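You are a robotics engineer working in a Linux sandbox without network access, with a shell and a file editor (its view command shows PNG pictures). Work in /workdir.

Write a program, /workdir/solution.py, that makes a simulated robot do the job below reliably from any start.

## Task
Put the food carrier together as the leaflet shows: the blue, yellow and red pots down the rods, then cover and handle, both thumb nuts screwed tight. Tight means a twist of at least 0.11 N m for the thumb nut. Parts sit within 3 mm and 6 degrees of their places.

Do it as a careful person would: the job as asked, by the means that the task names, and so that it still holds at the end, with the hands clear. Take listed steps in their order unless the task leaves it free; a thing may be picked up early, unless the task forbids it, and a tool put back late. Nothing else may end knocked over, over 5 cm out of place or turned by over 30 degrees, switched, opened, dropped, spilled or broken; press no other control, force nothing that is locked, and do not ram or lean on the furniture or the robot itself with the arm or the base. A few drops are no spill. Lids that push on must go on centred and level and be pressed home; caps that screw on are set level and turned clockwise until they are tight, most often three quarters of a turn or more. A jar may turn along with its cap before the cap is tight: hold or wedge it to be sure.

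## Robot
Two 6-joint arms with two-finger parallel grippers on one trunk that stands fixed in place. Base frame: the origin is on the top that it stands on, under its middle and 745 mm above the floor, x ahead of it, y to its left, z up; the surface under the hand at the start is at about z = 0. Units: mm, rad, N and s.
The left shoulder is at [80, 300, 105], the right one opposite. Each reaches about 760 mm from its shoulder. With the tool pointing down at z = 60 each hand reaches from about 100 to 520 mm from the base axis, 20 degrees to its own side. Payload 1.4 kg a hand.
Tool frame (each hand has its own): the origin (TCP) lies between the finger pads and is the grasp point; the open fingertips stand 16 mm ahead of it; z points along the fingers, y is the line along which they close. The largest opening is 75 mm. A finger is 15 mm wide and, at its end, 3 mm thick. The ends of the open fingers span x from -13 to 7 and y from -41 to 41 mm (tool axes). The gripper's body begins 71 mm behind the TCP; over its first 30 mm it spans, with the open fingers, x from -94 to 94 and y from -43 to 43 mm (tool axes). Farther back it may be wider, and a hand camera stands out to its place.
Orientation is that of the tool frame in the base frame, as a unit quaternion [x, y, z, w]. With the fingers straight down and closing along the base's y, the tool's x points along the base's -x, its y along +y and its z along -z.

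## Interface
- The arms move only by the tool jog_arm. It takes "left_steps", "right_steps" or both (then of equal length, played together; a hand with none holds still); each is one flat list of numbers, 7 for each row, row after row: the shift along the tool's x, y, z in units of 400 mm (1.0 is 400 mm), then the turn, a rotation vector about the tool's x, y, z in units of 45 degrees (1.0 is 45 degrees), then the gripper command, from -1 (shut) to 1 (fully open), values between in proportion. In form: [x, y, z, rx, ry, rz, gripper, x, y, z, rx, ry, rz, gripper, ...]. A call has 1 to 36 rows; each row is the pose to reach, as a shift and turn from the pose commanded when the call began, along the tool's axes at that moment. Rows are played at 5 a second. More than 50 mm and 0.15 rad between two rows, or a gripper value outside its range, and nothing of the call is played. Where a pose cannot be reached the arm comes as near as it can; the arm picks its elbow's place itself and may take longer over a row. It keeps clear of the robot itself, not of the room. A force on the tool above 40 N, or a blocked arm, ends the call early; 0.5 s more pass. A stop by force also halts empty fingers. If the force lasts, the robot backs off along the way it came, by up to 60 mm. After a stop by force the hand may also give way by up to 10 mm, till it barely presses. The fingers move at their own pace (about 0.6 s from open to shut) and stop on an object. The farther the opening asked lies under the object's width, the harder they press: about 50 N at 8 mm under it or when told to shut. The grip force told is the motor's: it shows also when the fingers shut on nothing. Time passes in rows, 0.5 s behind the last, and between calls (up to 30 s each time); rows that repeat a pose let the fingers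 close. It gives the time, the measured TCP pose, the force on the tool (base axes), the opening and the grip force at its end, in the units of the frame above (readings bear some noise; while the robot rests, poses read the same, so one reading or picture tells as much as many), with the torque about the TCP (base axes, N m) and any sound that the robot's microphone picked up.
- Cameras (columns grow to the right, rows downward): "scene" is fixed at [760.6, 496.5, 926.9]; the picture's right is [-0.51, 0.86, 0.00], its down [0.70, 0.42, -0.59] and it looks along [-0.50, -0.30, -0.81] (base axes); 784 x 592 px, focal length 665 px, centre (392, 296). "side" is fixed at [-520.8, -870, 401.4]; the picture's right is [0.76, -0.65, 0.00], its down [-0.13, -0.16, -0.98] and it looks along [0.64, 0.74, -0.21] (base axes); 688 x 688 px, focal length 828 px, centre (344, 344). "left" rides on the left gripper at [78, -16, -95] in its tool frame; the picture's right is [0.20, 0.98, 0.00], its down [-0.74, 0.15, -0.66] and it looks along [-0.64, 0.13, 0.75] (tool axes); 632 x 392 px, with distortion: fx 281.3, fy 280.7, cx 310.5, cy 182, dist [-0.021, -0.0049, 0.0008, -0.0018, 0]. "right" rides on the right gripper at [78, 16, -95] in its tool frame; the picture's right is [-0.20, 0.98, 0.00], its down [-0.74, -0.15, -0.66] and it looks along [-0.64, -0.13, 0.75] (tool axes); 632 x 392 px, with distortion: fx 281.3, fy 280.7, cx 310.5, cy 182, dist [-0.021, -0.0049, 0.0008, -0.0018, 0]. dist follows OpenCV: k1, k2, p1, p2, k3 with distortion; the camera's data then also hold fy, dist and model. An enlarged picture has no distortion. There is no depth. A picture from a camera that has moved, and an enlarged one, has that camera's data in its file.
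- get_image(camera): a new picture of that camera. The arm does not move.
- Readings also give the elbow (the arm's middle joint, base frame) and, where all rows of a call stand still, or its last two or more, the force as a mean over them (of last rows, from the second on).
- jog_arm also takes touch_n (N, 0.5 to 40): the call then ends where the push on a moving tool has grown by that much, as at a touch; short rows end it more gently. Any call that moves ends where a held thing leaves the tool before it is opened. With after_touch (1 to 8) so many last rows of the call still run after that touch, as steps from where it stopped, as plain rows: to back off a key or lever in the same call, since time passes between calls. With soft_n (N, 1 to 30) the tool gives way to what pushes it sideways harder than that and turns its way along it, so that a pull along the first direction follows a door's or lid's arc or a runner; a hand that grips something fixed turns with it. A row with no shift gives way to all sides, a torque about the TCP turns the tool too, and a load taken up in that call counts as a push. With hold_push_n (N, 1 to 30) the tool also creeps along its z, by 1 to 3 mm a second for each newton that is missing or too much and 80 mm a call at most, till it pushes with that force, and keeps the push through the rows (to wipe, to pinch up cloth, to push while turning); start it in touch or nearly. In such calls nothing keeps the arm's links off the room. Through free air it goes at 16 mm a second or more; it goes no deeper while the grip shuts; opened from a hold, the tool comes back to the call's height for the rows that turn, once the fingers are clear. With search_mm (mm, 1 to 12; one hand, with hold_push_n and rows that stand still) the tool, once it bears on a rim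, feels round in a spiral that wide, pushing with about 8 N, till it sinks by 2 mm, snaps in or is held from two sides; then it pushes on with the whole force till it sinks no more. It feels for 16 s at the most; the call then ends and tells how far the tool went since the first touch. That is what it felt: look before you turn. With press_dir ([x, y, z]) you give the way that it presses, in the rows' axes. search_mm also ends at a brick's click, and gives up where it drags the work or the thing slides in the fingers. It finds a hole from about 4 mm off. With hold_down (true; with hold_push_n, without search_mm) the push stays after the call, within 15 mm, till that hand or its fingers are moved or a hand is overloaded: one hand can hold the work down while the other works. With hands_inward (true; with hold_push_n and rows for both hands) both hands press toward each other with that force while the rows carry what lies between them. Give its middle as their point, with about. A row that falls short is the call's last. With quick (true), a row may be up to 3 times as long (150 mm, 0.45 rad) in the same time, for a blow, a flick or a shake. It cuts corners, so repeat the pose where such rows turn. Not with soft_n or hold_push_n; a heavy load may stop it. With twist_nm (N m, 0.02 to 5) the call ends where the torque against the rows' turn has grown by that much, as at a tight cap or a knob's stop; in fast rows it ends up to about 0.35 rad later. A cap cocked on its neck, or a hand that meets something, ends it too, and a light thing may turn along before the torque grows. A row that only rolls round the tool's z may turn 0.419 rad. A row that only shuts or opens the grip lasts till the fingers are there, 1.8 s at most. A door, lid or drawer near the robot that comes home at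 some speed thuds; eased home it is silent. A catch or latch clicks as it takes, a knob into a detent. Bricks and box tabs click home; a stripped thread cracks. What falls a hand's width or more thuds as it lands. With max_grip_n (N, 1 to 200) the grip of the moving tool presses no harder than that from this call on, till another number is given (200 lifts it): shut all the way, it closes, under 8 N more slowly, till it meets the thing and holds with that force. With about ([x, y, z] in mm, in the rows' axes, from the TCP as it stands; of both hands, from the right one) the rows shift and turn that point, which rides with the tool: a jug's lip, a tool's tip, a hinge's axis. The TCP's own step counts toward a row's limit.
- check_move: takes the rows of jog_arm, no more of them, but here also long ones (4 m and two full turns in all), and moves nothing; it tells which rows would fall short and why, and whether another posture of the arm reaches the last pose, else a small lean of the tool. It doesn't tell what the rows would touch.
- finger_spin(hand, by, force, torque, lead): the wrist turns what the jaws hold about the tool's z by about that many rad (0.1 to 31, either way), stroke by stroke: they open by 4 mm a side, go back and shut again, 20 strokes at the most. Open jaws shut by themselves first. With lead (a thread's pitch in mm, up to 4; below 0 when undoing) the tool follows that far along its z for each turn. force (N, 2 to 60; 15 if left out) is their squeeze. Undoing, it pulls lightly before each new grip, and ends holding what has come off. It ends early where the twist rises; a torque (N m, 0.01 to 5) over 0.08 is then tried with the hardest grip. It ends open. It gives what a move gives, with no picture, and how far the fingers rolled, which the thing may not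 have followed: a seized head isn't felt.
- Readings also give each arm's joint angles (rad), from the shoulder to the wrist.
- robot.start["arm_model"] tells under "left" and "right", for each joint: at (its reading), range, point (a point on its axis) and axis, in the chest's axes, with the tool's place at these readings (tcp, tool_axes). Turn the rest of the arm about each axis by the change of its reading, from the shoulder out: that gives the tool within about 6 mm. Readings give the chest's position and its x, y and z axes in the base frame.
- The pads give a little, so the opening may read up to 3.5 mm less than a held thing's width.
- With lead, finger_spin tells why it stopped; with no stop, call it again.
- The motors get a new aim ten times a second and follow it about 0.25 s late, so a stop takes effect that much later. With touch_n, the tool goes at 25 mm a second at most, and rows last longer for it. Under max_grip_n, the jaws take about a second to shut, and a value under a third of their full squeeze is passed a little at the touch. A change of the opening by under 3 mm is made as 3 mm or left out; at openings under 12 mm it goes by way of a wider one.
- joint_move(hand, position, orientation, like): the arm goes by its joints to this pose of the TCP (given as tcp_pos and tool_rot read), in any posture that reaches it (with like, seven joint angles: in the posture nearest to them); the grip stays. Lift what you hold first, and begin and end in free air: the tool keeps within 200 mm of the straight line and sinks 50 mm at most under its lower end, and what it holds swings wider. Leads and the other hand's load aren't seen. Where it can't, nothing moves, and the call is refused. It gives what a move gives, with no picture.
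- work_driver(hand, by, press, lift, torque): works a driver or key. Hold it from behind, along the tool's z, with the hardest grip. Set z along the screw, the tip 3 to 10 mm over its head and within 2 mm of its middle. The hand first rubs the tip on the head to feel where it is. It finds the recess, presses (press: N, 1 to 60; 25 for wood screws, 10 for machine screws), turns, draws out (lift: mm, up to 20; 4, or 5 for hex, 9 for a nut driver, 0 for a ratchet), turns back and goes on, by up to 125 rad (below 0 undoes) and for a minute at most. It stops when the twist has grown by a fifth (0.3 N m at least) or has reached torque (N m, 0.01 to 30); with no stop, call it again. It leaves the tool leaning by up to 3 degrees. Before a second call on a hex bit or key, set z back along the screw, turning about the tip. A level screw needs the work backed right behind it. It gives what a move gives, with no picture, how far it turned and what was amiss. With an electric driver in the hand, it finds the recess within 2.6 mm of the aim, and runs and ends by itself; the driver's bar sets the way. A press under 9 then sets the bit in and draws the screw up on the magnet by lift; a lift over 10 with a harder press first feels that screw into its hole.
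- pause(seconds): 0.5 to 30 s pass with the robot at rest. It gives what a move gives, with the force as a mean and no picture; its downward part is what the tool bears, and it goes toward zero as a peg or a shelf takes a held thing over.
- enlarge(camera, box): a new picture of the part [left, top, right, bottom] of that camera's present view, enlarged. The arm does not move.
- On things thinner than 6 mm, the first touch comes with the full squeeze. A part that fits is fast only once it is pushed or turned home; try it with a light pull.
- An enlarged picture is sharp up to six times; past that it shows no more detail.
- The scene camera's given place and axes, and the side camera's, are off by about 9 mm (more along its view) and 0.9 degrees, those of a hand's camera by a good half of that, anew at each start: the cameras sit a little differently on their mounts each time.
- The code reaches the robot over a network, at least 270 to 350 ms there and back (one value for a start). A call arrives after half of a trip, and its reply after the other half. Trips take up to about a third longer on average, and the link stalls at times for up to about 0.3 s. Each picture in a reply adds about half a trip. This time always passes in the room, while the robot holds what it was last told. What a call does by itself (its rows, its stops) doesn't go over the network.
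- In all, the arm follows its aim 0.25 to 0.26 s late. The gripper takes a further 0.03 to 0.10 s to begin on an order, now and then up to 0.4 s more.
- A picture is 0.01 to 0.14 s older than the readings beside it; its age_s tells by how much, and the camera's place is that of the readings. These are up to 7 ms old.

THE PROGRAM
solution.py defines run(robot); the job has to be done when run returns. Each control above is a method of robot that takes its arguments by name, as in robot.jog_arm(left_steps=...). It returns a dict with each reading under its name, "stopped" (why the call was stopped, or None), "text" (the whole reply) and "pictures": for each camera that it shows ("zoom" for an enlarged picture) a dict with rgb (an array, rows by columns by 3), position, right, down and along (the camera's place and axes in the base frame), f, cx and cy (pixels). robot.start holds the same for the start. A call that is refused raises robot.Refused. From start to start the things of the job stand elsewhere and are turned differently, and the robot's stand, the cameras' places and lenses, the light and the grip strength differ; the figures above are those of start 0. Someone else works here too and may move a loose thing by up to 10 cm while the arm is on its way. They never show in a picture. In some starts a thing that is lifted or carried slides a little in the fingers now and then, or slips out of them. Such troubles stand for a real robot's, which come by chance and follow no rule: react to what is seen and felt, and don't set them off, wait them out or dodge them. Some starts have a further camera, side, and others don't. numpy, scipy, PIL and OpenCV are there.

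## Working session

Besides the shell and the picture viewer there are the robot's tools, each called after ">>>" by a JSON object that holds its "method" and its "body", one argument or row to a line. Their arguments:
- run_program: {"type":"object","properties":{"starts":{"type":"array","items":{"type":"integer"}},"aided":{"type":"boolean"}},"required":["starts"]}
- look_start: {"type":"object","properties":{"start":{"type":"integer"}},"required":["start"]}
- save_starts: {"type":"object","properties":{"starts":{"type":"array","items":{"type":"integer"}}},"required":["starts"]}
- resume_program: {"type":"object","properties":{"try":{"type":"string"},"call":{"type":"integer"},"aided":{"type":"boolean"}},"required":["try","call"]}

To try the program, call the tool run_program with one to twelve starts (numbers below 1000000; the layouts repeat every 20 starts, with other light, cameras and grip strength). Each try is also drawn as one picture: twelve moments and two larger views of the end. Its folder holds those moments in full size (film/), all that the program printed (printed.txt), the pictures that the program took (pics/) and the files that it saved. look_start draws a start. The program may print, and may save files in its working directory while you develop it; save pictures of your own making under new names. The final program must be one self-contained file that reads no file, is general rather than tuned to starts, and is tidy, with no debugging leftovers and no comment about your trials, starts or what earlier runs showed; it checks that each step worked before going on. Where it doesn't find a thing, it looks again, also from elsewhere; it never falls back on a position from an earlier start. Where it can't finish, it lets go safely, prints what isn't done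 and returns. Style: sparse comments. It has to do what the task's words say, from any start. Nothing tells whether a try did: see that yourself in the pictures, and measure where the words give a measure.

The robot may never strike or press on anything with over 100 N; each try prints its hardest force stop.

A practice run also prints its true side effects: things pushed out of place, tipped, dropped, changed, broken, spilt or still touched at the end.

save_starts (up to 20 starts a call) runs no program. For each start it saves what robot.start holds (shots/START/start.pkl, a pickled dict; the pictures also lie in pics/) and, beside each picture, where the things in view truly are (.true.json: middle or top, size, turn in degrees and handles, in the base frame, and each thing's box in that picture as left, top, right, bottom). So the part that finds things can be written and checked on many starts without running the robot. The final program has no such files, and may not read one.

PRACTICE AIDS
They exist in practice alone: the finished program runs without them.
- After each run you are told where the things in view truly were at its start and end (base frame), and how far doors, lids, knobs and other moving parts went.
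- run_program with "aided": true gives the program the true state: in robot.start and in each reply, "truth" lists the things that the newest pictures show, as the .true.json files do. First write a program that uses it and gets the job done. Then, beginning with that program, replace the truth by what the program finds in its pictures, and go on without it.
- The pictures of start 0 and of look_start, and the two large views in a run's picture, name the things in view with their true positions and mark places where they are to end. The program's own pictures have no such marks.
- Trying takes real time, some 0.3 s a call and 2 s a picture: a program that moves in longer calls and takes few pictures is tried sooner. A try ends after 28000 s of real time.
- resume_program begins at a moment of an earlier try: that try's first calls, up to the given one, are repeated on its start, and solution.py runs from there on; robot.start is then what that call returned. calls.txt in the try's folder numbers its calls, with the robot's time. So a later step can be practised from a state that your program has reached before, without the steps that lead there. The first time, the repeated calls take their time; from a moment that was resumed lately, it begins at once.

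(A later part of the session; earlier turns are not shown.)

```bash
cd /workdir && cat src/c_parts.py src/d_belief.py; cat tmp/t_nut.py
```

```text
# ------------------------------------------------------------ part models
# Each in its own frame: z up from its underside, x along the line of the two rods.

PITCH = 72.0
ROD_TOP = 153.0
TRAY_FLOOR = 5.0
TRAY_RIM = 12.0
TRAY_HALF = np.array([145.0, 155.0])


def add_lugs(s, z0, z1):
    for k, facing in ((1, 0.0), (-1, math.pi)):
        x = k * PITCH
        s.ring(x, z1, 8.5, 18, 1.0, GREY, facing=facing, span=2.3)
        s.ring(x, z1, 3.9, 12)
        s.ring(x, z0, 8.5, 14, 0.4, facing=facing, span=2.3)
        s.line((x, 0, z0), (x, 0, z1), 4, 0.5, tube=8.5)
        s.solid(drum(x, 8.5, z0, z1))


def round_posts(radius, top, lug_top):
    return [(0, 0, top, radius)] + [(k * PITCH, 0, lug_top, 8.5) for k in (1, -1)]


def round_balls(z, r, lug_z):
    return ([(x, y, z, r) for x, y, _ in drum(0, 61 - r, 0, 0, 10)[::2] + [(0, 0, 0)]]
            + [(k * PITCH, 0, lug_z, 10) for k in (1, -1)])


def pot_shape():
    s = Shape(round_posts(61, 43, 39.3), round_balls(21, 25, 33))
    s.ring(0, 42.0, 59.27, 90, 0.8, DARK, tube=0.98)
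    s.line((0, 0, 6), (0, 0, 38), 10, 0.6, tube=59.95)
    s.ring(0, 4.6, 59.95, 70, 0.4)
    add_lugs(s, 27.3, 39.3)
    s.solid(drum(0, 60, 4.2, 40.6, 24))
    return s


def cover_shape():
    s = Shape(round_posts(61, 9, 14.1) + [(0, 0, 29, 12)], round_balls(10, 16, 10))
    s.ring(0, 9.0, 60.25, 100, 1.0, LIGHT)
    add_lugs(s, 6.1, 14.1)
    s.line((0, 0, 17), (0, 0, 26), 4, 1.0, DARK, tube=11.7)
    s.ring(0, 26.3, 9.1, 24, 1.0, DARK, tube=2.6, only=FAR)
    s.ring(0, 16.0, 11.7, 20, 0.3, DARK)
    s.ring(0, 9.0, 8.6, 16, 0.5, DARK)
    s.solid(drum(0, 60, 4, 9, 24))
    s.solid(drum(0, 11.5, 16, 26.3, 16) + drum(0, 9, 28, 29, 16))
    s.solid(drum(0, 8.6, 8, 18))
    for k in (1, -1):
        s.solid(brick((k * 56, k * 64), (-5, 5), (6, 13)), 0.5)
    return s


def handle_shape():
    posts = [(k * 33.5, y, 54, 2.5) for k in (1, -1) for y in (-9, -4.5, 0, 4.5, 9)]
    posts += [(x, 0, 54, 8.5) for x in (-24, -12, 0, 12, 24)] + [(x, 0, 4, 11.8) for x in (-72, -60, -46, 46, 60, 72)]
    s = Shape(posts, [(x, 0, 6, 13) for x in (-72, -54, -36, 36, 54, 72)] + [(x, 0, 40, 18) for x in (-25, 0, 25)])
    for k, facing in ((1, 0.0), (-1, math.pi)):
        x, outer, inner = k * PITCH, k * 34.7, k * 32.2
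        s.ring(x, 4, 11.8, 16, 1.0, GREY, facing=facing, span=math.pi / 2)
        s.ring(x, 0, 11.8, 16, 0.3, facing=facing, span=math.pi / 2)
        s.ring(x, 4, 3.85, 12)
        for j in (1, -1):
            s.line((outer, j * 11, 4), (x, j * 11, 4), 10, 1.0, GREY, inward=(0, -j, 0))
            for side in (outer, inner):
                s.line((side, j * 11, 4), (side, j * 11, 54), 12, 0.5)
        for side in (outer, inner):
            s.line((side, -11, 54), (side, 11, 54), 8, 0.7)
        s.solid(brick((inner, outer), (-11, 11), (0, 54)))
        s.solid(brick((inner,), (-11, 11), (0, 4)) + drum(x, 11.3, 0, 4))
    s.line((-30, 0, 45.2), (30, 0, 45.2), 18, 1.0, tube=8.2)
    s.solid([(z, y, 45.2 + x) for x, y, z in drum(0, 8.2, -33, 33)])
    s.rests.append((pose([0, 27, 11.4], rx(math.pi / 2)), degrees(0, 360, 5)))
    return s


def frame_shape():
    s = Shape(round_posts(58, 6, 6) + [(k * PITCH, 0, ROD_TOP, 3) for k in (1, -1)])
    for facing in (math.pi / 2, -math.pi / 2):
        s.ring(0, 6, 57.95, 45, 1.0, GREY, facing=facing, span=1.4)
        s.ring(0, 0, 57.95, 45, 0.25, facing=facing, span=1.4)
    for k in (1, -1):
        x = k * PITCH
        for j in (1, -1):
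            s.line((k * 58, j * 9, 5.5), (k * 81, j * 9, 5.5), 7, 1.0, GREY, inward=(0, -j, 0))
        s.line((k * 81, -9, 5.5), (k * 81, 9, 5.5), 6, 1.0, GREY, inward=(-k, 0, 0))
        s.line((x, 0, 8), (x, 0, 138), 34, 0.6, tube=2.92)
        s.line((x, 0, 138), (x, 0, 151), 7, 1.5, tube=2.84)
        s.ring(x, ROD_TOP, 2.0, 10, 1.2)
        s.solid(drum(x, 2.6, 4, 151, 8) + drum(x, 1.7, 152, 152.7, 8), -0.2)
    s.solid(drum(0, 58, 0, 6, 24))
    s.solid(brick((-81, 81), (-9, 9), (0, 5.5)))
    return s


def nut_shape():
    s = Shape([(0, 0, 16, 13)], [(0, 0, 9, 14)])
    s.ring(0, 16, 3.2, 12, 1.5, DARK)
    s.ring(0, 16, 12.0, 30)
    s.ring(0, 5.1, 13.0, 30, 0.6)
    s.line((0, 0, 5.5), (0, 0, 14.5), 6, tube=13.05)
    s.ring(0, 0, 7.2, 20)
    s.ring(0, 0, 3.2, 12, 1.5, DARK)
    s.line((0, 0, 0.5), (0, 0, 4.5), 3, 0.7, tube=7.25)
    s.solid(drum(0, 12.7, 5.1, 15, 16) + drum(0, 12, 15.5, 16, 16))
    s.solid(drum(0, 7.1, 0, 6, 16))
    s.rests = [(np.eye(4), [0.0]), (pose([-10.5, 0, 13], ry(math.pi / 2)), degrees(0, 360, 10)),
               (pose([0, 0, 16], ry(math.pi)), [0.0])]
    return s


def tray_shape():
    s = Shape()
    for k, (out, along) in enumerate([TRAY_HALF, TRAY_HALF[::-1]] * 2):
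        R = rz(k * math.pi / 2)
        s.line(R @ [out, 20 - along, 7], R @ [out, along - 20, 7], 40, 1.0, LIGHT, inward=-R[:, 0])
    s.rests = [(np.eye(4), degrees(0, 180, 2))]
    return s


POT, COVER, HANDLE, FRAME = pot_shape(), cover_shape(), handle_shape(), frame_shape()
NUT, TRAY = nut_shape(), tray_shape()


def fingertip_shape(opening):
    """The open fingers as the hand's own camera sees them, in the tool frame."""
    back = ((12, 2.85), (5, 4.1), (-3, 5.55), (-10, 6.8), (-15, 8.4), (-20, 10.55), (-26, 13.1))
    far = ((12, -7.3), (5, -13.6), (0, -17.7), (-10, -24.5), (-22, -32.9))
    s = Shape()
    for k in (1, -1):
        y = k * opening / 2
        for (z0, t0), (z1, t1) in zip(back, back[1:]):
            s.line((7.25, y + k * t0, z0), (7.25, y + k * t1, z1), 5, 1.0, DARK, inward=(0, -k, 0))
        for (z0, x0), (z1, x1) in zip(far, far[1:]):
            s.line((x0, y, z0), (x1, y, z1), 6, 1.0, DARK, inward=(0, k, 0))
        s.line((7, y + k * 0.5, 15.3), (7, y + k * 2, 15.3), 3, 3.0, DARK, inward=(0, 0, -1))
        s.solid([(x, y + k * t, z) for z, end, thick in ((12, -3, 1.5), (0, -12, 3.5), (-26, -30, 9))
                 for x in (end, 4.5) for t in (0.6, thick)], -0.5)
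    return s


# Sections of a finger: z, x of its far edge, thickness. Its near edge is at x = 8.
FINGER = np.array([(16, -6, 2.5), (0, -22, 5.5), (-12, -35, 8), (-25, -50, 13), (-50, -90, 21), (-62, -97, 24)])


@functools.lru_cache(maxsize=None)
def hand_solids(side, opening):
    fingers = [[(x, k * (opening / 2 + y), z) for z, far, thick in part for x in (far, 8) for y in (0, thick)]
               for k in (1, -1) for part in (FINGER[:3], FINGER[2:])]
    body = [brick((-94, 10), (-45, 45), (-100, -60)), drum(-44, 36, -200, -100)]
    camera = [brick((10, 92), (-16 * side - 12, -16 * side + 12), (-116, -92))]
    return [hull(points, 1.0) for points in fingers + body + camera]


@functools.lru_cache(maxsize=None)
def hand_balls(side, opening):
    balls = []
    for z in (14.5, 11, 6, 0, -7, -15, -24, -34, -45, -55):
        far, thick = (np.interp(-z, -FINGER[:, 0], FINGER[:, k]) for k in (1, 2))
        r = thick / 2
        for x in np.linspace(far + r, 8 - r, 4):
            balls += [(x, k * (opening / 2 + r), z, r) for k in (1, -1)]
    balls += [(-44 + x, y, -84, 20) for x, y, _ in drum(0, 32, 0, 0, 10)[::2]]
    balls += [(-44, 0, -120, 40), (-44, 0, -166, 45)]
    balls += [(x, -16 * side * x / 80, -102, r) for x, r in ((20, 16), (42, 16), (62, 16), (80, 22))]
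    return np.array(balls, float)


# Balls along the upper arm, the forearm and the wrist, each with the index of its link.
LINK_BALLS = ([(1, (0, 0, z), 45) for z in range(0, 265, 44)]
              + [(2, (-60, 0, z), 42) for z in range(45, 246, 40)] + [(3, (0, 0, 40), 42)])
LINK_SOLIDS = [(1, hull(drum(0, 42, -30, 295))), (2, hull(drum(-60, 40, 10, 275))), (3, hull(drum(0, 42, 0, 105)))]


# -------------------------------------------------------------- estimation

class Belief:
    """One Gaussian over the errors of both arms, of the cameras and of the places of all parts."""

    def __init__(self):
        self.P = np.zeros((0, 0))
        self.members = []

    def enrol(self, member, cov):
        member.slot = slice(len(self.P), len(self.P) + len(cov))
        self.P = block_diag(self.P, cov)
        self.members.append(member)

    def relate(self, node, camera):
        """A node's pose, its derivative as the camera sees it, and its covariance in a picture."""
        (T, J), (C, K) = node.locate(), camera.locate()
        ray = T[:3, 3] - C[:3, 3]
        H = J - carry(ray) @ K
        scatter = spread(0.12, 0.12, node.blur, node.blur / 2)
        scatter[:3, :3] += node.blur ** 2 * np.outer(ray, ray)
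        return T, H, H @ self.P @ H.T + scatter

    def update(self, node, camera, trace):
        T, H, cov = self.relate(node, camera)
        C = camera.T
        gain = self.P @ H.T @ np.linalg.inv(cov)
        self.P += gain @ (trace.cov - cov) @ gain.T
        self.P = (self.P + self.P.T) / 2
        step = gain @ drift(trace.T, T)
        wanted = H @ step
        for _ in range(2):
            for member in self.members:
                member.absorb(step[member.slot])
            step = gain @ (wanted - drift(C @ inv(camera.T) @ node.T, T))


def both(T):
    return np.kron(np.eye(2), T[:3, :3])


class Node:
    """A frame whose pose in its parent (None: the base frame) is uncertain."""

    blur = 0.004

    def __init__(self, belief, parent, local, cov):
        self.belief, self.parent, self.local = belief, parent, local
        belief.enrol(self, cov)

    @property
    def T(self):
        return self.parent.T @ self.local if self.parent else self.local

    def anchor(self):
        return self.parent.locate() if self.parent else (np.eye(4), np.zeros((6, len(self.belief.P))))

    def locate(self):
        """The pose and its derivative by the belief's state."""
        A, J = self.anchor()
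        T = A @ self.local
        J = carry(T[:3, 3] - A[:3, 3]) @ J
        J[:, self.slot] = both(A)
        return T, J

    def absorb(self, d):
        self.local = nudge(self.local, d)

    def attach(self, parent):
        T, J = self.locate()
        self.parent = parent
        A, K = self.anchor()
        change = np.eye(len(self.belief.P))
        change[self.slot] = both(A).T @ (J - carry(T[:3, 3] - A[:3, 3]) @ K)
        self.belief.P = change @ self.belief.P @ change.T
        self.local = inv(A) @ T

    def loosen(self, cov):
        R = both(self.anchor()[0])
        self.belief.P[self.slot, self.slot] += R.T @ cov @ R

    def restart(self, parent, local, cov):
        self.parent, self.local = parent, local
        self.belief.P[self.slot] = self.belief.P[:, self.slot] = 0
        self.belief.P[self.slot, self.slot] = cov


class Part(Node):
    """A part with its weight (N) and its place in the frame: a height, and for a nut the rod's end (1 or -1)."""

    def __init__(self, belief, name, shape, weight, seat, end=0):
        super().__init__(belief, None, pose([360, 150, 0]), np.eye(6))
        self.name, self.shape, self.weight, self.seat, self.end = name, shape, weight, seat, end
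        self.blur = 0.8 / shape.size
        self.floor = 0.0 if shape is FRAME else TRAY_FLOOR
        self.known = self.fallen = False
        self.tint = 0.0


# -------------------------------------------------------------------- arms

AXES = (2, 1, 1, 1, 0, 2)
FRICTION = np.radians([0.22, 0.52, 0.5, 0.65, 0.55, 0.42])
BACKLASH = np.radians([0.15, 0.03, 0.01, 0.03, 0.08, 0.03])
STIFFNESS = np.array([80, 80, 80, 10, 10, 10]) * 1000.0
OFFSET = np.radians([0.25, 0.3, 0.4, 1.8, 1.3, 1.8])
WANDER = np.radians([0.06, 0.08, 0.06, 0.1, 0.1, 0.1])
FULL_OPENING = 75.0


class Trouble(Exception):
    """A step did not work out."""


class Arm:
    """An arm and, as a node, its tool. Postures are joint readings without the backlash."""

    blur = Node.blur

    def __init__(self, robot, belief, hand):
        self.robot, self.belief, self.hand = robot, belief, hand
        self.seat = pose([60, 300 * SIDE[hand], 0])
        self.base = Node(belief, None, self.seat @ pose(R=ry(-0.015)), spread(6, 3, 0.004, 0.003))
        self.errors = np.r_[0, 0.01, np.zeros(10)]
        belief.enrol(self, np.diag(np.r_[OFFSET, WANDER] ** 2))
        self.command = self.pose_in(robot.start)
        self.reading = inverse(hand, self.command)
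        self.side, self.sag, self.friction = np.zeros(6), np.zeros(6), FRICTION
        self.q = self.reading.copy()
        self.opening = self.grip = robot.start[hand + "_finger_gap"]
        self.load = None
        self.lens = Lens(robot.start["pictures"][hand])
        self.mount = inv(self.command) @ self.lens.T
        slop = both(self.mount) @ spread(3.5, 7, 0.007, 0.007) @ both(self.mount).T
        self.camera = Node(belief, self, self.mount, slop)

    def pose_in(self, reply):
        return pose(reply[self.hand + "_tcp_pos"], Rotation.from_quat(reply[self.hand + "_tool_rot"]).as_matrix())

    def frames(self, q):
        lift = self.base.local @ inv(self.seat)
        return [lift @ T for T in links(self.hand, q + self.errors[:6] + self.errors[6:])]

    def tool(self, q):
        return self.frames(q)[-1]

    def solve(self, T):
        q = inverse(self.hand, self.seat @ inv(self.base.local) @ T)
        return None if q is None else q - self.errors[:6] - self.errors[6:]

    def jacobian(self, q, point):
        frames = self.frames(q)
        axes = np.array([T[:3, k] for T, k in zip(frames, AXES)])
        return np.hstack([np.cross(axes, [point - T[:3, 3] for T in frames[:6]]), axes]).T

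    @property
    def T(self):
        return self.tool(self.q)

    def locate(self):
        T, (B, J) = self.T, self.base.locate()
        J = carry(T[:3, 3] - B[:3, 3]) @ J
        J[:, self.slot] = np.tile(self.jacobian(self.q, T[:3, 3]), 2)
        return T, J

    def absorb(self, d):
        self.errors = self.errors + d

    def follow(self, reading):
        self.side = np.clip(self.side + (reading - self.reading) / BACKLASH, -1, 1)
        self.reading = reading
        q = reading - BACKLASH * self.side
        keep = math.exp(-norm(q - self.q) / 0.6)
        self.q = q
        P, wander = self.belief.P, slice(self.slot.start + 6, self.slot.stop)
        self.errors[6:] *= keep
        P[wander] *= keep
        P[:, wander] *= keep
        P[wander, wander] += np.diag(WANDER ** 2) * (1 - keep * keep)

    def loosen(self):
        wander = slice(self.slot.start + 6, self.slot.stop)
        self.belief.P[wander, wander] += np.diag((2 * WANDER) ** 2)

    def hear(self, reply):
        self.follow(inverse(self.hand, self.pose_in(reply)))
        self.opening = reply[self.hand + "_finger_gap"]
        self.reply = reply

    def droop(self, q):
        """What has to be added to a command for the soft joints to rest at q."""
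        if not self.load:
            return self.sag
        centre = at(self.tool(q) @ self.load.local, self.load.shape.balls[:, :3].mean(0))
        return self.sag + self.load.weight * self.jacobian(q, centre)[2] / STIFFNESS

    def lead(self, q):
        """How far each joint trails a moving command; the shoulder trails more the farther the arm reaches."""
        reach = norm((forward(self.hand, q) - self.seat)[:2, 3])
        return self.friction + [0, 2.2e-5 * (reach - 320), 0, 0, 0, 0]

    def send(self, commands, grip=None):
        """Sets the grip if one is given, then plays a row for each posture, and more where they lie too far apart."""
        poses = [self.command]
        if grip is not None:
            self.grip = grip
            poses *= 3
        for q in commands:
            A, B = poses[-1], forward(self.hand, np.clip(q, JOINT_LOW, JOINT_HIGH))
            n = 1 + int(max(gap(A, B)[0] / 46, gap(A, B)[1] / 0.14))
            poses += [blend(A, B, (k + 1) / n) for k in range(n)]
        for k in range(1, len(poses), 36):
            rows = []
            for T in poses[k:k + 36]:
                step = inv(self.command) @ T
                rows += [*step[:3, 3] / 400, *rotvec(step[:3, :3]) / (math.pi / 4), 2 * self.grip / FULL_OPENING - 1]
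            try:
                reply = self.robot.jog_arm(**{self.hand + "_steps": [float(x) for x in rows]})
            except self.robot.Refused as refusal:
                raise Trouble(f"a move was refused: {refusal}") from None
            self.command = T
            if reply["stopped"] or "out of reach" in reply["text"]:
                self.hear(reply)
                self.command = self.pose_in(reply)
                raise Trouble(f"the {self.hand} arm was {reply['stopped'] or 'out of reach'}")
        return reply

    def play(self, path, free=True, grip=None):
        """Moves through postures, leading each joint by its friction; a free move also teaches sag and friction."""
        commands, last, sense, side = [], self.q, np.zeros(6), self.side
        for q in path:
            sense = np.clip(sense + (q - last) / 0.002, -1, 1)
            side = np.where(np.abs(sense) > 0.5, np.sign(sense), side)
            commands.append(q + self.droop(q) + self.lead(q) * sense + BACKLASH * side)
            last = q
        reply = self.send(commands + [commands[-1], commands[-1] - 0.7 * self.lead(last) * sense], grip)
        turned_back = np.ptp([self.q] + list(path), axis=0) > np.abs(last - self.q) + 0.01
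        self.side = np.where(turned_back, side, self.side)
        self.reading = np.where(turned_back, inverse(self.hand, self.pose_in(reply)), self.reading)
        self.hear(reply)
        if free:
            short = np.clip(last - self.q, -0.02, 0.02) * (np.abs(sense) > 0.9)
            self.sag = np.clip(self.sag + 0.25 * short, -0.04, 0.04)
            self.friction = np.clip(self.friction + 0.12 * short * sense, 0.4 * FRICTION, 2.2 * FRICTION)

    def pace(self, corners, step):
        """Rows along a polyline of postures, at most step (mm) apart, easing in and out."""
        corners = np.array(corners)
        tools = [forward(self.hand, q) for q in corners]
        lengths = [max(gap(A, B)[0], 330 * gap(A, B)[1], 350 * np.abs(p - q).max(), 1e-6)
                   for A, B, p, q in zip(tools, tools[1:], corners, corners[1:])]
        marks = np.r_[0, np.cumsum(lengths)]
        n = math.ceil(marks[-1] / step) + (2 if marks[-1] > 6 else 1)
        speed = np.minimum(1, np.minimum(np.arange(1, n + 1) / 2, np.arange(n, 0, -1) / 3))
        along = marks[-1] * np.cumsum(speed) / speed.sum()
        return list(np.stack([np.interp(along, marks, column) for column in corners.T], 1))

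    def sweep(self, A, B):
        """Postures along the straight line between two tool poses."""
        n = math.ceil(max(gap(A, B)[0] / 12, gap(A, B)[1] / 0.08, 1))
        postures = [self.solve(blend(A, B, (k + 1) / n)) for k in range(n)]
        if min(map(slack, postures)) < 0:
            raise Trouble(f"the {self.hand} arm cannot reach")
        return postures

    def glide(self, T, step=20.0, free=True, grip=None):
        self.play(self.pace([self.q] + self.sweep(self.T, T), step), free, grip)

    def settle(self, T, within, tries=4):
        for _ in range(tries):
            shift, angle = gap(self.T, T)
            if shift + 60 * angle < within:
                break
            self.glide(T, 10.0)

        self.hear(self.send([], opening))

    def blocks(self, q, opening):
        frames = self.frames(q)
        return ([(frames[-1], planes) for planes in hand_solids(SIDE[self.hand], round(opening))]
                + [(frames[k], planes) for k, planes in LINK_SOLIDS])

    def balls(self, q, opening):
        """Balls (centre, radius) that fill the hand, and those that fill the links."""
        frames, hand = self.frames(q), hand_balls(SIDE[self.hand], round(opening))
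        return placed(frames[-1], hand), np.array([(*at(frames[k], p), r) for k, p, r in LINK_BALLS])


def placed(T, balls):
    return np.c_[at(T, balls[:, :3]), balls[:, 3]]
exec(open('/workdir/tmp/off.py').read())
data=pickle.load(open('/workdir/tmp/nutset.pkl','rb'))
UPR=[0,1,2,3,4,6,7,8,19,29,30,31,33,34,35,36,42,43,44,45,46,47,48]; INV=[37,38,39,40,41,49,50,52,55]
views={i:loadview(data[i][0]) for i in UPR+INV}
def make(rs=12.9,rr=12.7,rho=1.0,rf=12.2,rough=0.25,rc=7.25,wc=1.5,wn=1.0,wh=1.5):
    s = Shape([(0, 0, 16, 13)], [(0, 0, 9, 14)], rough)
    s.ring(0,16,3.2,12,wh,DARK)
    for z,k in ((16,-1),(5,1)):
        s.ring(0,z+k*rho,rr-rho,30,1.0,tube=rho)
        s.ring(0,z,rf,24,wn,only=NEAR)
    s.line((0,0,6),(0,0,15),6,tube=rs)
    s.ring(0,0,rc,20,wc,only=NEAR); s.ring(0,5,rc,20,wc,only=NEAR)
    s.ring(0,0,4.1,12,1.0)
    s.line((0,0,.5),(0,0,4.5),3,1.0,tube=rc)
    s.solid(drum(0,rr+.1,6,15,24)+drum(0,rr-.8,5,16,24),-.2); s.solid(drum(0,rc,0,6,16),-.25)
    s.rests=NUT.rests
    return s
def best(v,s,c,r):
    rest,yaws=s.rests[r]; out=[]
    for T in candidates(v,s,rest,yaws,np.r_[c[:2],5],(20,20),1):
        out.append(fit(v,s,T,T,spread(60,6,.05,.3 if r==1 else 1e-3),4.0))
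    return out[0]
def score(s,show=False):
    rows=[]; ims=[]
    for i,v in views.items():
        true=0 if i in UPR else 2
        ts=[best(v,s,data[i][1],r) for r in ((0,1,2) if show else (0,2))]; t=ts[0 if true==0 else -1]
        dist=norm(v.T[:3,3]-t.T[:3,3]); dz=at(t.T,[0,0,8])[2]-13; ray=unit(t.T[:3,3]-v.T[:3,3])
        rows.append((true,t.quality(),max(x.quality() for x in ts if x is not t),100*dz/ray[2]/dist))
        if show: im=cv2.resize(draw(v,[t],2,True),(190,190),interpolation=cv2.INTER_AREA); cv2.putText(im,"%.2f/%.2f"%rows[-1][1:3],(2,12),0,.45,(255,255,0)); ims.append(im)
    R=np.array(rows); u,n=R[R[:,0]==0],R[R[:,0]==2]
    if show:
        ims=ims[::3][:7]+ims[-9:]; cv2.imwrite('/workdir/tmp/a.png',np.vstack([np.hstack(ims[:8]),np.hstack(ims[8:])])[:,:,::-1])
    return 'upright q %.2f min %.2f margin %.2f min %.2f depth%% %.1f | inverted q %.2f min %.2f margin %.2f min %.2f depth%% %.1f'%tuple(x for a in (u,n) for x in (a[:,1].mean(),a[:,1].min(),(a[:,1]-a[:,2]).mean(),(a[:,1]-a[:,2]).min(),np.median(a[:,3])))
if __name__=='__main__':
    print('old',score(NUT))
    print('base',score(make(),True))
    for k in (dict(rough=0),dict(rough=.4),dict(rr=12.5),dict(rr=13),dict(rs=13.1),dict(rf=12.0),dict(rf=12.5),dict(rho=.5),dict(rho=1.7),dict(rc=7.0),dict(rc=7.5),dict(wc=2.5),dict(wn=.4),dict(wh=2.5)): print(k,score(make(**k)),flush=True)
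```

```bash
cd /workdir && cat src/e_cell.py src/f_find.py
```

```text
# ---------------------------------------------------- seeing and travelling

DOWN = np.diag([-1.0, 1.0, -1.0])
TRUNK = np.array([[0, 0, 900, 60.0], [60, 300, 170, 60], [60, -300, 170, 60]])
GOOD = 0.6

# How far things may move unseen.
NUDGED = spread(8, 0, 0, 0.08)
TOUCHED = spread(0.6, 0, 0, 0.008)
SLID = spread(3, 3, 0.06, 0.06)
SEATED = spread(0.5, 0.4, 0.003, 0.007)


def tool_axes(heading, pitch, lean=0.0):
    """Fingers down, then pitched toward a heading and leant about it."""
    return rz(heading) @ rx(lean) @ ry(-pitch) @ DOWN


def around(points, margin):
    return np.vstack([points + margin * d for d in np.vstack([np.eye(3), -np.eye(3)])])


def slid_to(T, eye, z):
    """A pose moved along the line of sight to a height."""
    ray = T[:3, 3] - eye
    return shifted(T, ray * (z - T[2, 3]) / ray[2])


def rim_distance(tray, points):
    """How far points lie outside the crest of a tray's rim."""
    return (np.abs((points[..., :2] - tray[:2, 3]) @ tray[:2, :2]) - TRAY_HALF + 4).max(-1)


def post_distance(balls, posts):
    out = np.hypot(*(balls[:, None, :2] - posts[:, :2]).T).T - posts[:, 3]
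    above = balls[:, 2:3] - posts[:, 2]
    distance = np.where((out > 0) & (above > 0), np.hypot(out, above), np.maximum(out, above))
    return (distance - balls[:, 3:]).min()


class Cell:
    """The robot, the parts and what is believed about them."""

    def __init__(self, robot):
        self.robot, self.belief = robot, Belief()
        self.random = np.random.default_rng(0)
        self.arms = {hand: Arm(robot, self.belief, hand) for hand in SIDE}
        self.lens = Lens(robot.start["pictures"]["scene"])
        slop = both(self.lens.T) @ spread(5, 9, 0.01, 0.01) @ both(self.lens.T).T
        self.scene = Node(self.belief, None, self.lens.T, slop)
        self.frame = Part(self.belief, "frame", FRAME, 0.0, 0.0)
        self.pots = [Part(self.belief, "pot", POT, 2.5, 6.0) for _ in range(3)]
        self.cover = Part(self.belief, "cover", COVER, 1.5, 123.6)
        self.handle = Part(self.belief, "handle", HANDLE, 1.0, 137.4)
        self.nuts = [Part(self.belief, which + " thumb nut", NUT, 0.4, 147.0, end)
                     for which, end in (("first", 1), ("second", -1))]
        self.parts = [self.frame, *self.pots, self.cover, self.handle, *self.nuts]
        self.stack = [self.frame]
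        self.far_edge = math.inf
        self.trays_seen = []

    @property
    def trays(self):
        """The trays' poses. They are kept as the scene camera saw them, so they improve along with its own."""
        seen = [slid_to(self.scene.T @ T, self.scene.T[:3, 3], 0.0) for T in self.trays_seen]
        return [pose(T[:3, 3], rz(yaw_of(T))) for T in seen]

    def floor_at(self, point):
        return TRAY_FLOOR * any(rim_distance(tray, point) < 0 for tray in self.trays)

    def other(self, arm):
        return self.arms[OTHER[arm.hand]]

    def eye(self, arm):
        """The camera node and lens of an arm, or of the scene camera for None."""
        camera, lens = (arm.camera, arm.lens) if arm else (self.scene, self.lens)
        lens.T = camera.T
        return camera, lens

    def picture(self, arm, points=None):
        """A view, enlarged around the points if any are given; None if they are out of sight."""
        lens = self.eye(arm)[1]
        low, high = np.zeros(2), lens.size.astype(float)
        if points is not None:
            uv, depth = lens.project(points)
            uv = np.clip(uv[depth > 20], 0, lens.size)
            if not len(uv) or np.ptp(uv, axis=0).min() < 4:
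                return None
            half = lens.size * np.clip(((np.ptp(uv, axis=0) + 12) / lens.size).max(), 1 / 6, 1) / 2
            middle = np.clip((uv.min(0) + uv.max(0)) / 2, half, lens.size - half)
            low, high = middle - half, middle + half
        box = [int(round(x)) for x in (*low, *high)]
        pic = self.robot.enlarge(camera=arm.hand if arm else "scene", box=box)["pictures"]["zoom"]
        if arm:
            arm.follow(inverse(arm.hand, camera_pose(pic) @ inv(arm.mount)))
        return View(pic)

    def screens(self, but=(), arms=None):
        """The solids of the arms and of all parts but some."""
        blocks = [b for p in self.parts if p.known and p not in but for b in p.shape.blocks(p.T)]
        return blocks + [b for a in (self.arms.values() if arms is None else arms) for b in a.blocks(a.q, a.opening)]

    def aim(self, view, arm, but):
        camera = self.eye(arm)[0]
        view.T, view.blocks = camera.T, self.screens(but)
        view.blocks = [(T, planes) for T, planes in view.blocks
                       if (planes[:, :3] @ at(inv(T), view.T[:3, 3]) + planes[:, 3]).max() > 0]
        return camera

    def sight(self, view, arm, part, slop=None):
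        """Fits a part in a view and takes that in; slop is how far it may have moved. Returns a good trace or None."""
        if view is None:
            return None
        camera = self.aim(view, arm, [part])
        T, _, cov = self.belief.relate(part, camera)
        trace = lock(view, part.shape, T, cov)
        if trace.share < 0.25 and not (part is self.frame and len(self.stack) > 1 and trace.weight.sum() > 15):
            return None
        if slop is not None and trace.share > 0.4 and (trace.quality() < 0.68 or trace.surprise > 4):
            moved = lock(view, part.shape, T, cov + slop)
            if moved.quality() > max(0.66, trace.quality() + (0.04 if trace.surprise < 4 else -0.01)):
                (self.frame if part.parent is self.frame else part).loosen(slop)
                if arm and part.parent is not arm:
                    arm.loosen()
                trace = moved
        if trace.quality() < GOOD or trace.surprise > 6:
            return None
        self.belief.update(part, camera, trace)
        return trace

    def sight_carrier(self, view, arm):
        """Fits the upper parts of the carrier and its frame; the first that shows may have been nudged."""
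        seen = False
        for part in dict.fromkeys([*self.stack[:-3:-1], self.frame]):
            may_move = not seen and (part is not self.frame or len(self.stack) == 1)
            seen |= bool(self.sight(view, arm, part, NUDGED if may_move else None))
        return seen

    def outline(self, parts, margin):
        return around(np.vstack([at(p.T, p.shape.rows[::3, :3]) for p in parts]), margin)

    def look(self, arm, parts, slop=None, margin=8.0):
        """Takes one picture of some parts and returns those that were seen in it."""
        doubt = max(math.sqrt(np.trace(self.belief.relate(p, self.eye(arm)[0])[2][:3, :3])) for p in parts)
        view = self.picture(arm, self.outline(parts, margin + 1.5 * doubt))
        return [p for p in parts if self.sight(view, arm, p, slop)]

    def look_at_fingers(self, arm):
        """Finds where the hand's camera sits, from the fingertips in its picture."""
        shape = fingertip_shape(arm.opening)
        view = self.picture(arm, at(arm.T, brick((-15, 15), (-58, 58), (-26, 34))))
        view.T = arm.camera.T
        T, _, cov = self.belief.relate(arm, arm.camera)
        trace = lock(view, shape, T, cov)
        if trace.quality() > 0.68 and trace.surprise < 5:
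            self.belief.update(arm, arm.camera, trace)
            return True
        return False

    def posts(self, but=()):
        rows = [TRUNK]
        for part in self.parts:
            if part.known and part not in but and not isinstance(part.parent, Arm):
                if tilt_of(part.T) < 0.3:
                    rows.append(placed(part.T, part.shape.posts))
                else:
                    rows.append(placed(part.T, part.shape.balls) + np.outer(part.shape.balls[:, 3], [0, 0, 1, 0]))
        return np.vstack(rows)

    def gauge(self, arm, opening, load=None, but=(), beside=None):
        """A function of posture: the room (mm) around an arm and its load, given as (shape, pose in the tool).
        beside lists the postures of the other arm that count."""
        posts, trays, other = self.posts(but), self.trays, self.other(arm)
        neighbours = [b for q in ([other.q] if beside is None else beside) for b in other.balls(q, other.opening)]
        if other.load and beside is None:
            neighbours.append(placed(other.load.T, other.load.shape.balls))
        neighbours = np.vstack(neighbours + [[[0, 0, 1e4, 10]]])
        neighbours = neighbours[(neighbours[:, 3] > 9) | (np.arange(len(neighbours)) % 8 == 0)]

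        def room(q):
            hand, limbs = arm.balls(q, opening)
            if load:
                hand = np.vstack([hand, placed(arm.tool(q) @ load[1], load[0].balls)])
            every = np.vstack([hand, limbs])
            x, z, r = every[:, 0], every[:, 2], every[:, 3]
            apart = (cdist(every[:, :3], neighbours[:, :3]) - r[:, None] - neighbours[:, 3]).min()
            folded = (cdist(hand[:, :3], limbs[:7, :3]) - hand[:, 3:] - limbs[:7, 3]).min()
            ground = z + 2 * (r < 15)
            for out in (rim_distance(tray, every) for tray in trays):
                ground = np.minimum(ground - TRAY_FLOOR * (out < 0), np.hypot(out, z - TRAY_RIM + 6) - 7)
            return min(post_distance(hand, posts), post_distance(limbs, posts[len(TRUNK):]) if len(posts) > 3 else 99,
                       (ground - r).min(), (self.far_edge + 0.45 * z - x - r).min(), apart - 10, folded - 10)
        return room

    def travel(self, arm, goal, grip=None):
        """Takes an arm and its load to a posture along a free path."""
        if slack(goal) < 0:
            raise Trouble(f"the {arm.hand} arm cannot reach")
        load = (arm.load.shape, arm.load.local) if arm.load else None
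        room, start = self.gauge(arm, grip or arm.opening, load), arm.q
        at_start, at_goal = room(start), room(goal)

        def free(corners, wanted):
            rows = np.array(arm.pace(corners, 12.0))
            need = np.minimum(wanted, np.minimum(at_start - 1 + 100 * np.abs(rows - start).max(1),
                                                 at_goal - 1 + 100 * np.abs(rows - goal).max(1)))
            return all(room(rows[k]) > need[k] for k in self.random.permutation(len(rows)))

        def detour(share, size):
            lift = size * abs(self.random.normal()) * np.array([0, -1, 0, 0.5, 0, 0])
            q = start + share * (goal - start) + lift + 0.4 * size * self.random.normal(size=6)
            return np.clip(q, JOINT_LOW + 0.06, np.minimum(JOINT_HIGH - 0.06, [9, 9, 2.25, 9, 9, 9]))

        ways = [[start, detour(self.random.uniform(0, 0.4), s), detour(self.random.uniform(0.6, 1), s), goal]
                for s in np.linspace(0.05, 0.7, 400)]
        ways.sort(key=lambda way: (np.abs(np.diff(way, axis=0)) @ [3, 3, 3, 1.5, 1.5, 1]).sum())
        for wanted in (30.0, 15.0):
            for way in [[start, goal]] + ways:
                if free(way, wanted):
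                    return arm.play(arm.pace(way, 28.0), grip=grip)
        raise Trouble(f"no free path for the {arm.hand} arm")

    def park(self, arm):
        rest = np.array([0.25 * SIDE[arm.hand], -0.5, 1.75, 1.2, 0.0, 0.0])
        if np.abs(arm.q - rest).max() > 0.1:
            self.travel(arm, rest)

    def vantage(self, arm, points, distance, elevation, blocks, beside=None, worth=None):
        """A posture from which the arm's camera has a clear view of the points, or None."""
        target = np.mean(points, 0)
        room = self.gauge(arm, arm.opening, beside=beside)
        ahead = math.atan2(*(target - arm.seat[:3, 3])[1::-1])
        best, found = (-math.inf, None), 0
        for _ in range(2500):
            heading, steep = ahead + self.random.uniform(-1.4, 1.4), max(0.3, elevation + 0.25 * self.random.normal())
            far = distance * self.random.uniform(0.9, 1.4)
            R = rz(heading) @ ry(steep + math.pi / 2) @ rz(math.pi / 2 + self.random.uniform(-0.5, 0.5))
            C = pose(target - far * R[:, 2], R @ rx(-self.random.uniform(0.15, 0.3)))
            q = arm.solve(C @ inv(arm.camera.local))
            if slack(q) < 0.12 or q[2] > 2.25 or room(q) < 30:
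                continue
            arm.lens.T = C
            seen = arm.lens.shows(points, 15) & ~hidden(points, C[:3, 3], blocks + arm.blocks(q, arm.opening)[:4])
            if seen.mean() < 0.35:
                continue
            score = (4 * seen.mean() - abs(steep - elevation) - far / distance - 0.15 * np.abs(q - arm.q).sum()
                     + (worth(C) if worth else 0))
            best, found = max(best, (score, q), key=lambda b: b[0]), found + 1
            if found >= 80:
                break
        return best[1]


# ----------------------------------------------------------- finding things

TABLE = np.array([360.0, 0.0]), (240, 750)


def tint_of(trace):
    """A measure of the hue of a pot's wall: highest for blue, lowest for red."""
    eye = at(inv(trace.T), trace.view.T[:3, 3])
    wall = np.array(drum(0, 60.3, 16, 25, 72))
    r, g, b = colour(trace, wall[wall[:, :2] @ unit(eye[:2]) > 48])
    return (g - b) / (r - b) if b < 0.62 * r else 1 + b / r


def plausible(trace):
    """Whether a fit is good and the colours inside it agree with its shape."""
    if trace.quality() < GOOD or trace.share < 0.45:
        return False
    if trace.shape is COVER:
        return colour(trace, drum(0, 12.2, 19, 24)).sum() < 0.6 * colour(trace, drum(0, 35, 9.5, 9.5)).sum()
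    if trace.shape is NUT:
        faces = colour(trace, drum(0, 10, 4.5, 16.3, 16)), colour(trace, drum(0, 13.2, 9, 12, 24))
        blue = [b / r for r, _, b in faces if r > 1]
        return bool(blue) and max(blue) < 0.82 and min(blue) < 0.38
    return True


def rest_of(shape, T):
    """Which of its rests a shape is nearest to."""
    return int(np.argmin([abs(tilt_of(T) - tilt_of(rest)) for rest, _ in shape.rests]))


def lying(part, T, doubt=60.0):
    """Starts a part's estimate afresh: at rest on a top, within doubt of T."""
    rise, tilt = (3.0, 0.05) if part.fallen else (0.3 if part.shape is FRAME else 1.0, 0.002)
    part.restart(None, T, spread(doubt, rise, tilt, 0 if part.shape is NUT and abs(T[2, 2]) > 0.7 else 0.3))


def matches(cell, view, camera, part, middle, extent, count):
    """The plausible fits of a missing part in a view, in any rest that it may have, best first."""
    traces, before = [], part.local
    floor = cell.floor_at(middle) if part.fallen else part.floor
    for rest, yaws in part.shape.rests[:None if part.fallen else 1]:
        for T in candidates(view, part.shape, rest, yaws, np.r_[middle, floor], extent, count):
            lying(part, T)
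            traces.append(fit(view, part.shape, T, T, cell.belief.relate(part, camera)[2], 4.0))
            traces[-1].start = T
    lying(part, before)
    return sorted(filter(plausible, traces), key=lambda trace: -trace.quality())


def discover(cell, arm, middle, extent):
    """Searches one camera's picture of a region for the parts whose places are not known."""
    missing = [p for p in cell.parts if not p.known]
    corners = np.array(brick(*[(c - e - 60, c, c + e + 60) for c, e in zip(middle, extent)], (0, 60)))
    view = cell.picture(arm, corners if max(extent) < 300 else None)
    if view is None:
        return
    camera = cell.aim(view, arm, ())
    finds = [trace for probe in {p.shape: p for p in missing}.values()
             for trace in matches(cell, view, camera, probe, middle, extent, 8)]
    for find in sorted(finds, key=lambda trace: -trace.quality()):
        wanted = [p for p in missing if not p.known and p.shape is find.shape]
        T = slid_to(camera.T @ inv(view.T) @ find.T, camera.T[:3, 3], find.start[2, 3])
        inside = placed(T, find.shape.posts) * [1, 1, 0, 0]
        if not wanted or post_distance(inside[:1] if wanted[0].fallen else inside, cell.posts()) < 0:
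            continue
        close = cell.picture(arm, around(at(T, find.shape.rows[::3, :3]), 14))
        if close is None:
            continue
        cell.aim(close, arm, ())
        centre = at(T, find.shape.rows[:, :3].mean(0))[:2]
        for trace in matches(cell, close, camera, wanted[0], centre, (35, 35), 2)[:1]:
            if trace.quality() > 0.66:
                tint = tint_of(trace) if trace.shape is POT else 0.0
                part = min(wanted, key=lambda p: abs(p.tint - tint))
                lying(part, trace.start)
                cell.belief.update(part, camera, trace)
                part.known, part.tint = True, part.tint or tint


def survey(cell, wanted):
    """Looks for missing parts, first near their last places, with the scene camera and then with the hands."""
    for arm in cell.arms.values():
        cell.park(arm)
    near = wanted[0].T[:2, 3]
    patches = sorted((np.array([x, y]) for x in (400, 200) for y in range(-500, 701, 200)), key=lambda p: norm(p - near))
    views = [(None, near, (150, 150))] * (len(wanted) == 1) + [(None, *TABLE)]
    free = [arm for arm in cell.arms.values() if not arm.load]
    for middle in [near] + patches:
        views.append((min(free, key=lambda a: abs(a.seat[1, 3] - middle[1])), middle, (150, 150)))
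    for arm, middle, extent in views:
        if arm:
            q = cell.vantage(arm, at(pose([*middle, 20]), brick((-100, 100), (-100, 100), (0,))), 340, 1.0, [])
            if q is None:
                continue
            cell.park(cell.other(arm))
            cell.travel(arm, q)
        discover(cell, arm, middle, extent)
        if all(p.known for p in wanted):
            return
    raise Trouble("cannot find the " + ", ".join(p.name for p in wanted if not p.known))


def find_trays(cell):
    """Takes for trays the best outlines that have parts on them and none across their rims."""
    view = cell.picture(None)
    cell.aim(view, None, ())
    loose = [p for p in cell.parts if p is not cell.frame]
    cov = spread(30, 6, 0.015, 0.1)
    traces = [fit(view, TRAY, T, T, cov, 8.0) for T in candidates(view, TRAY, *TRAY.rests[0], np.r_[TABLE[0], 0], TABLE[1], 24)]
    for trace in sorted(traces, key=lambda t: -t.quality()):
        T = slid_to(trace.T, view.T[:3, 3], 0.0)
        out = [rim_distance(T, placed(p.T, p.shape.posts)) for p in loose]
        held = [p for p, d in zip(loose, out) if d.max() < 0]
        if trace.quality() > 0.5 and held and all(d.max() < 0 or d.min() > 60 for d in out):
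            cell.trays_seen.append(inv(view.T) @ T)
            loose = [p for p in loose if p not in held]


def take_stock(cell):
    """Finds everything, tells the pots apart and notes how far the table is free."""
    for arm in cell.arms.values():
        arm.play(arm.pace([arm.q, arm.q + [0, -0.25, 0, 0.1, 0, 0]], 20.0))
    cell.far_edge = max(arm.T[0, 3] for arm in cell.arms.values()) + 80
    survey(cell, cell.parts)
    cell.far_edge = max(p.T[0, 3] + p.shape.posts[0, 3] for p in cell.parts) + 30
    cell.pots.sort(key=lambda pot: -pot.tint)
    for k, (pot, name) in enumerate(zip(cell.pots, ("blue pot", "yellow pot", "red pot"))):
        pot.name, pot.seat = name, 6.0 + 40 * k
    for arm in cell.arms.values():
        cell.park(arm)
    find_trays(cell)


def inspect(cell, arm, part):
    """Looks at a loose part from close by, searching for it anew if it has gone."""
    for _ in range(3):
        if not part.known:
            survey(cell, [part])
        points = at(part.T, part.shape.rows[::6, :3])
        points = points[points[:, 2] >= np.percentile(points[:, 2], 20)]
        q = cell.vantage(arm, points, 330 if part.shape is FRAME else 230, 0.9, cell.screens([part], [cell.other(arm)]))
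        if q is None:
            break
        cell.travel(arm, q)
        cell.look_at_fingers(arm)
        if not part.fallen and cell.look(arm, [part], NUDGED):
            return
        part.known, before = False, part.T
        discover(cell, arm, before[:2, 3], (120, 120))
        if part.known and gap(part.T, before)[0] < 40:
            cell.look(None, [part])
            return
    raise Trouble(f"cannot get a close look at the {part.name}")


def find_carrier(cell):
    """Finds the carrier again, by the topmost round part on it."""
    for arm in cell.arms.values():
        cell.park(arm)
    top, before = cell.stack[:5][-1], cell.frame.T
    riders = [p for p in cell.parts if p.parent is cell.frame or p is cell.frame]
    seat = inv(before) @ top.T
    others = [p for p in riders if p is not top]
    cell.parts = [p for p in cell.parts if p not in others]
    top.attach(None)
    top.known, top.fallen, top.floor = False, False, top.seat
    try:
        survey(cell, [top])
    finally:
        cell.parts += others
        found = top.T @ inv(seat)
        turn_by = wrap(yaw_of(found) - yaw_of(before), math.pi)
        lying(cell.frame, pose([*found[:2, 3], 0], rz(yaw_of(before) + turn_by)), 4.0)
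        if top is not cell.frame:
            top.restart(cell.frame, seat, SEATED)
        top.known = True
    cell.look(None, cell.stack[::-1], NUDGED)
```

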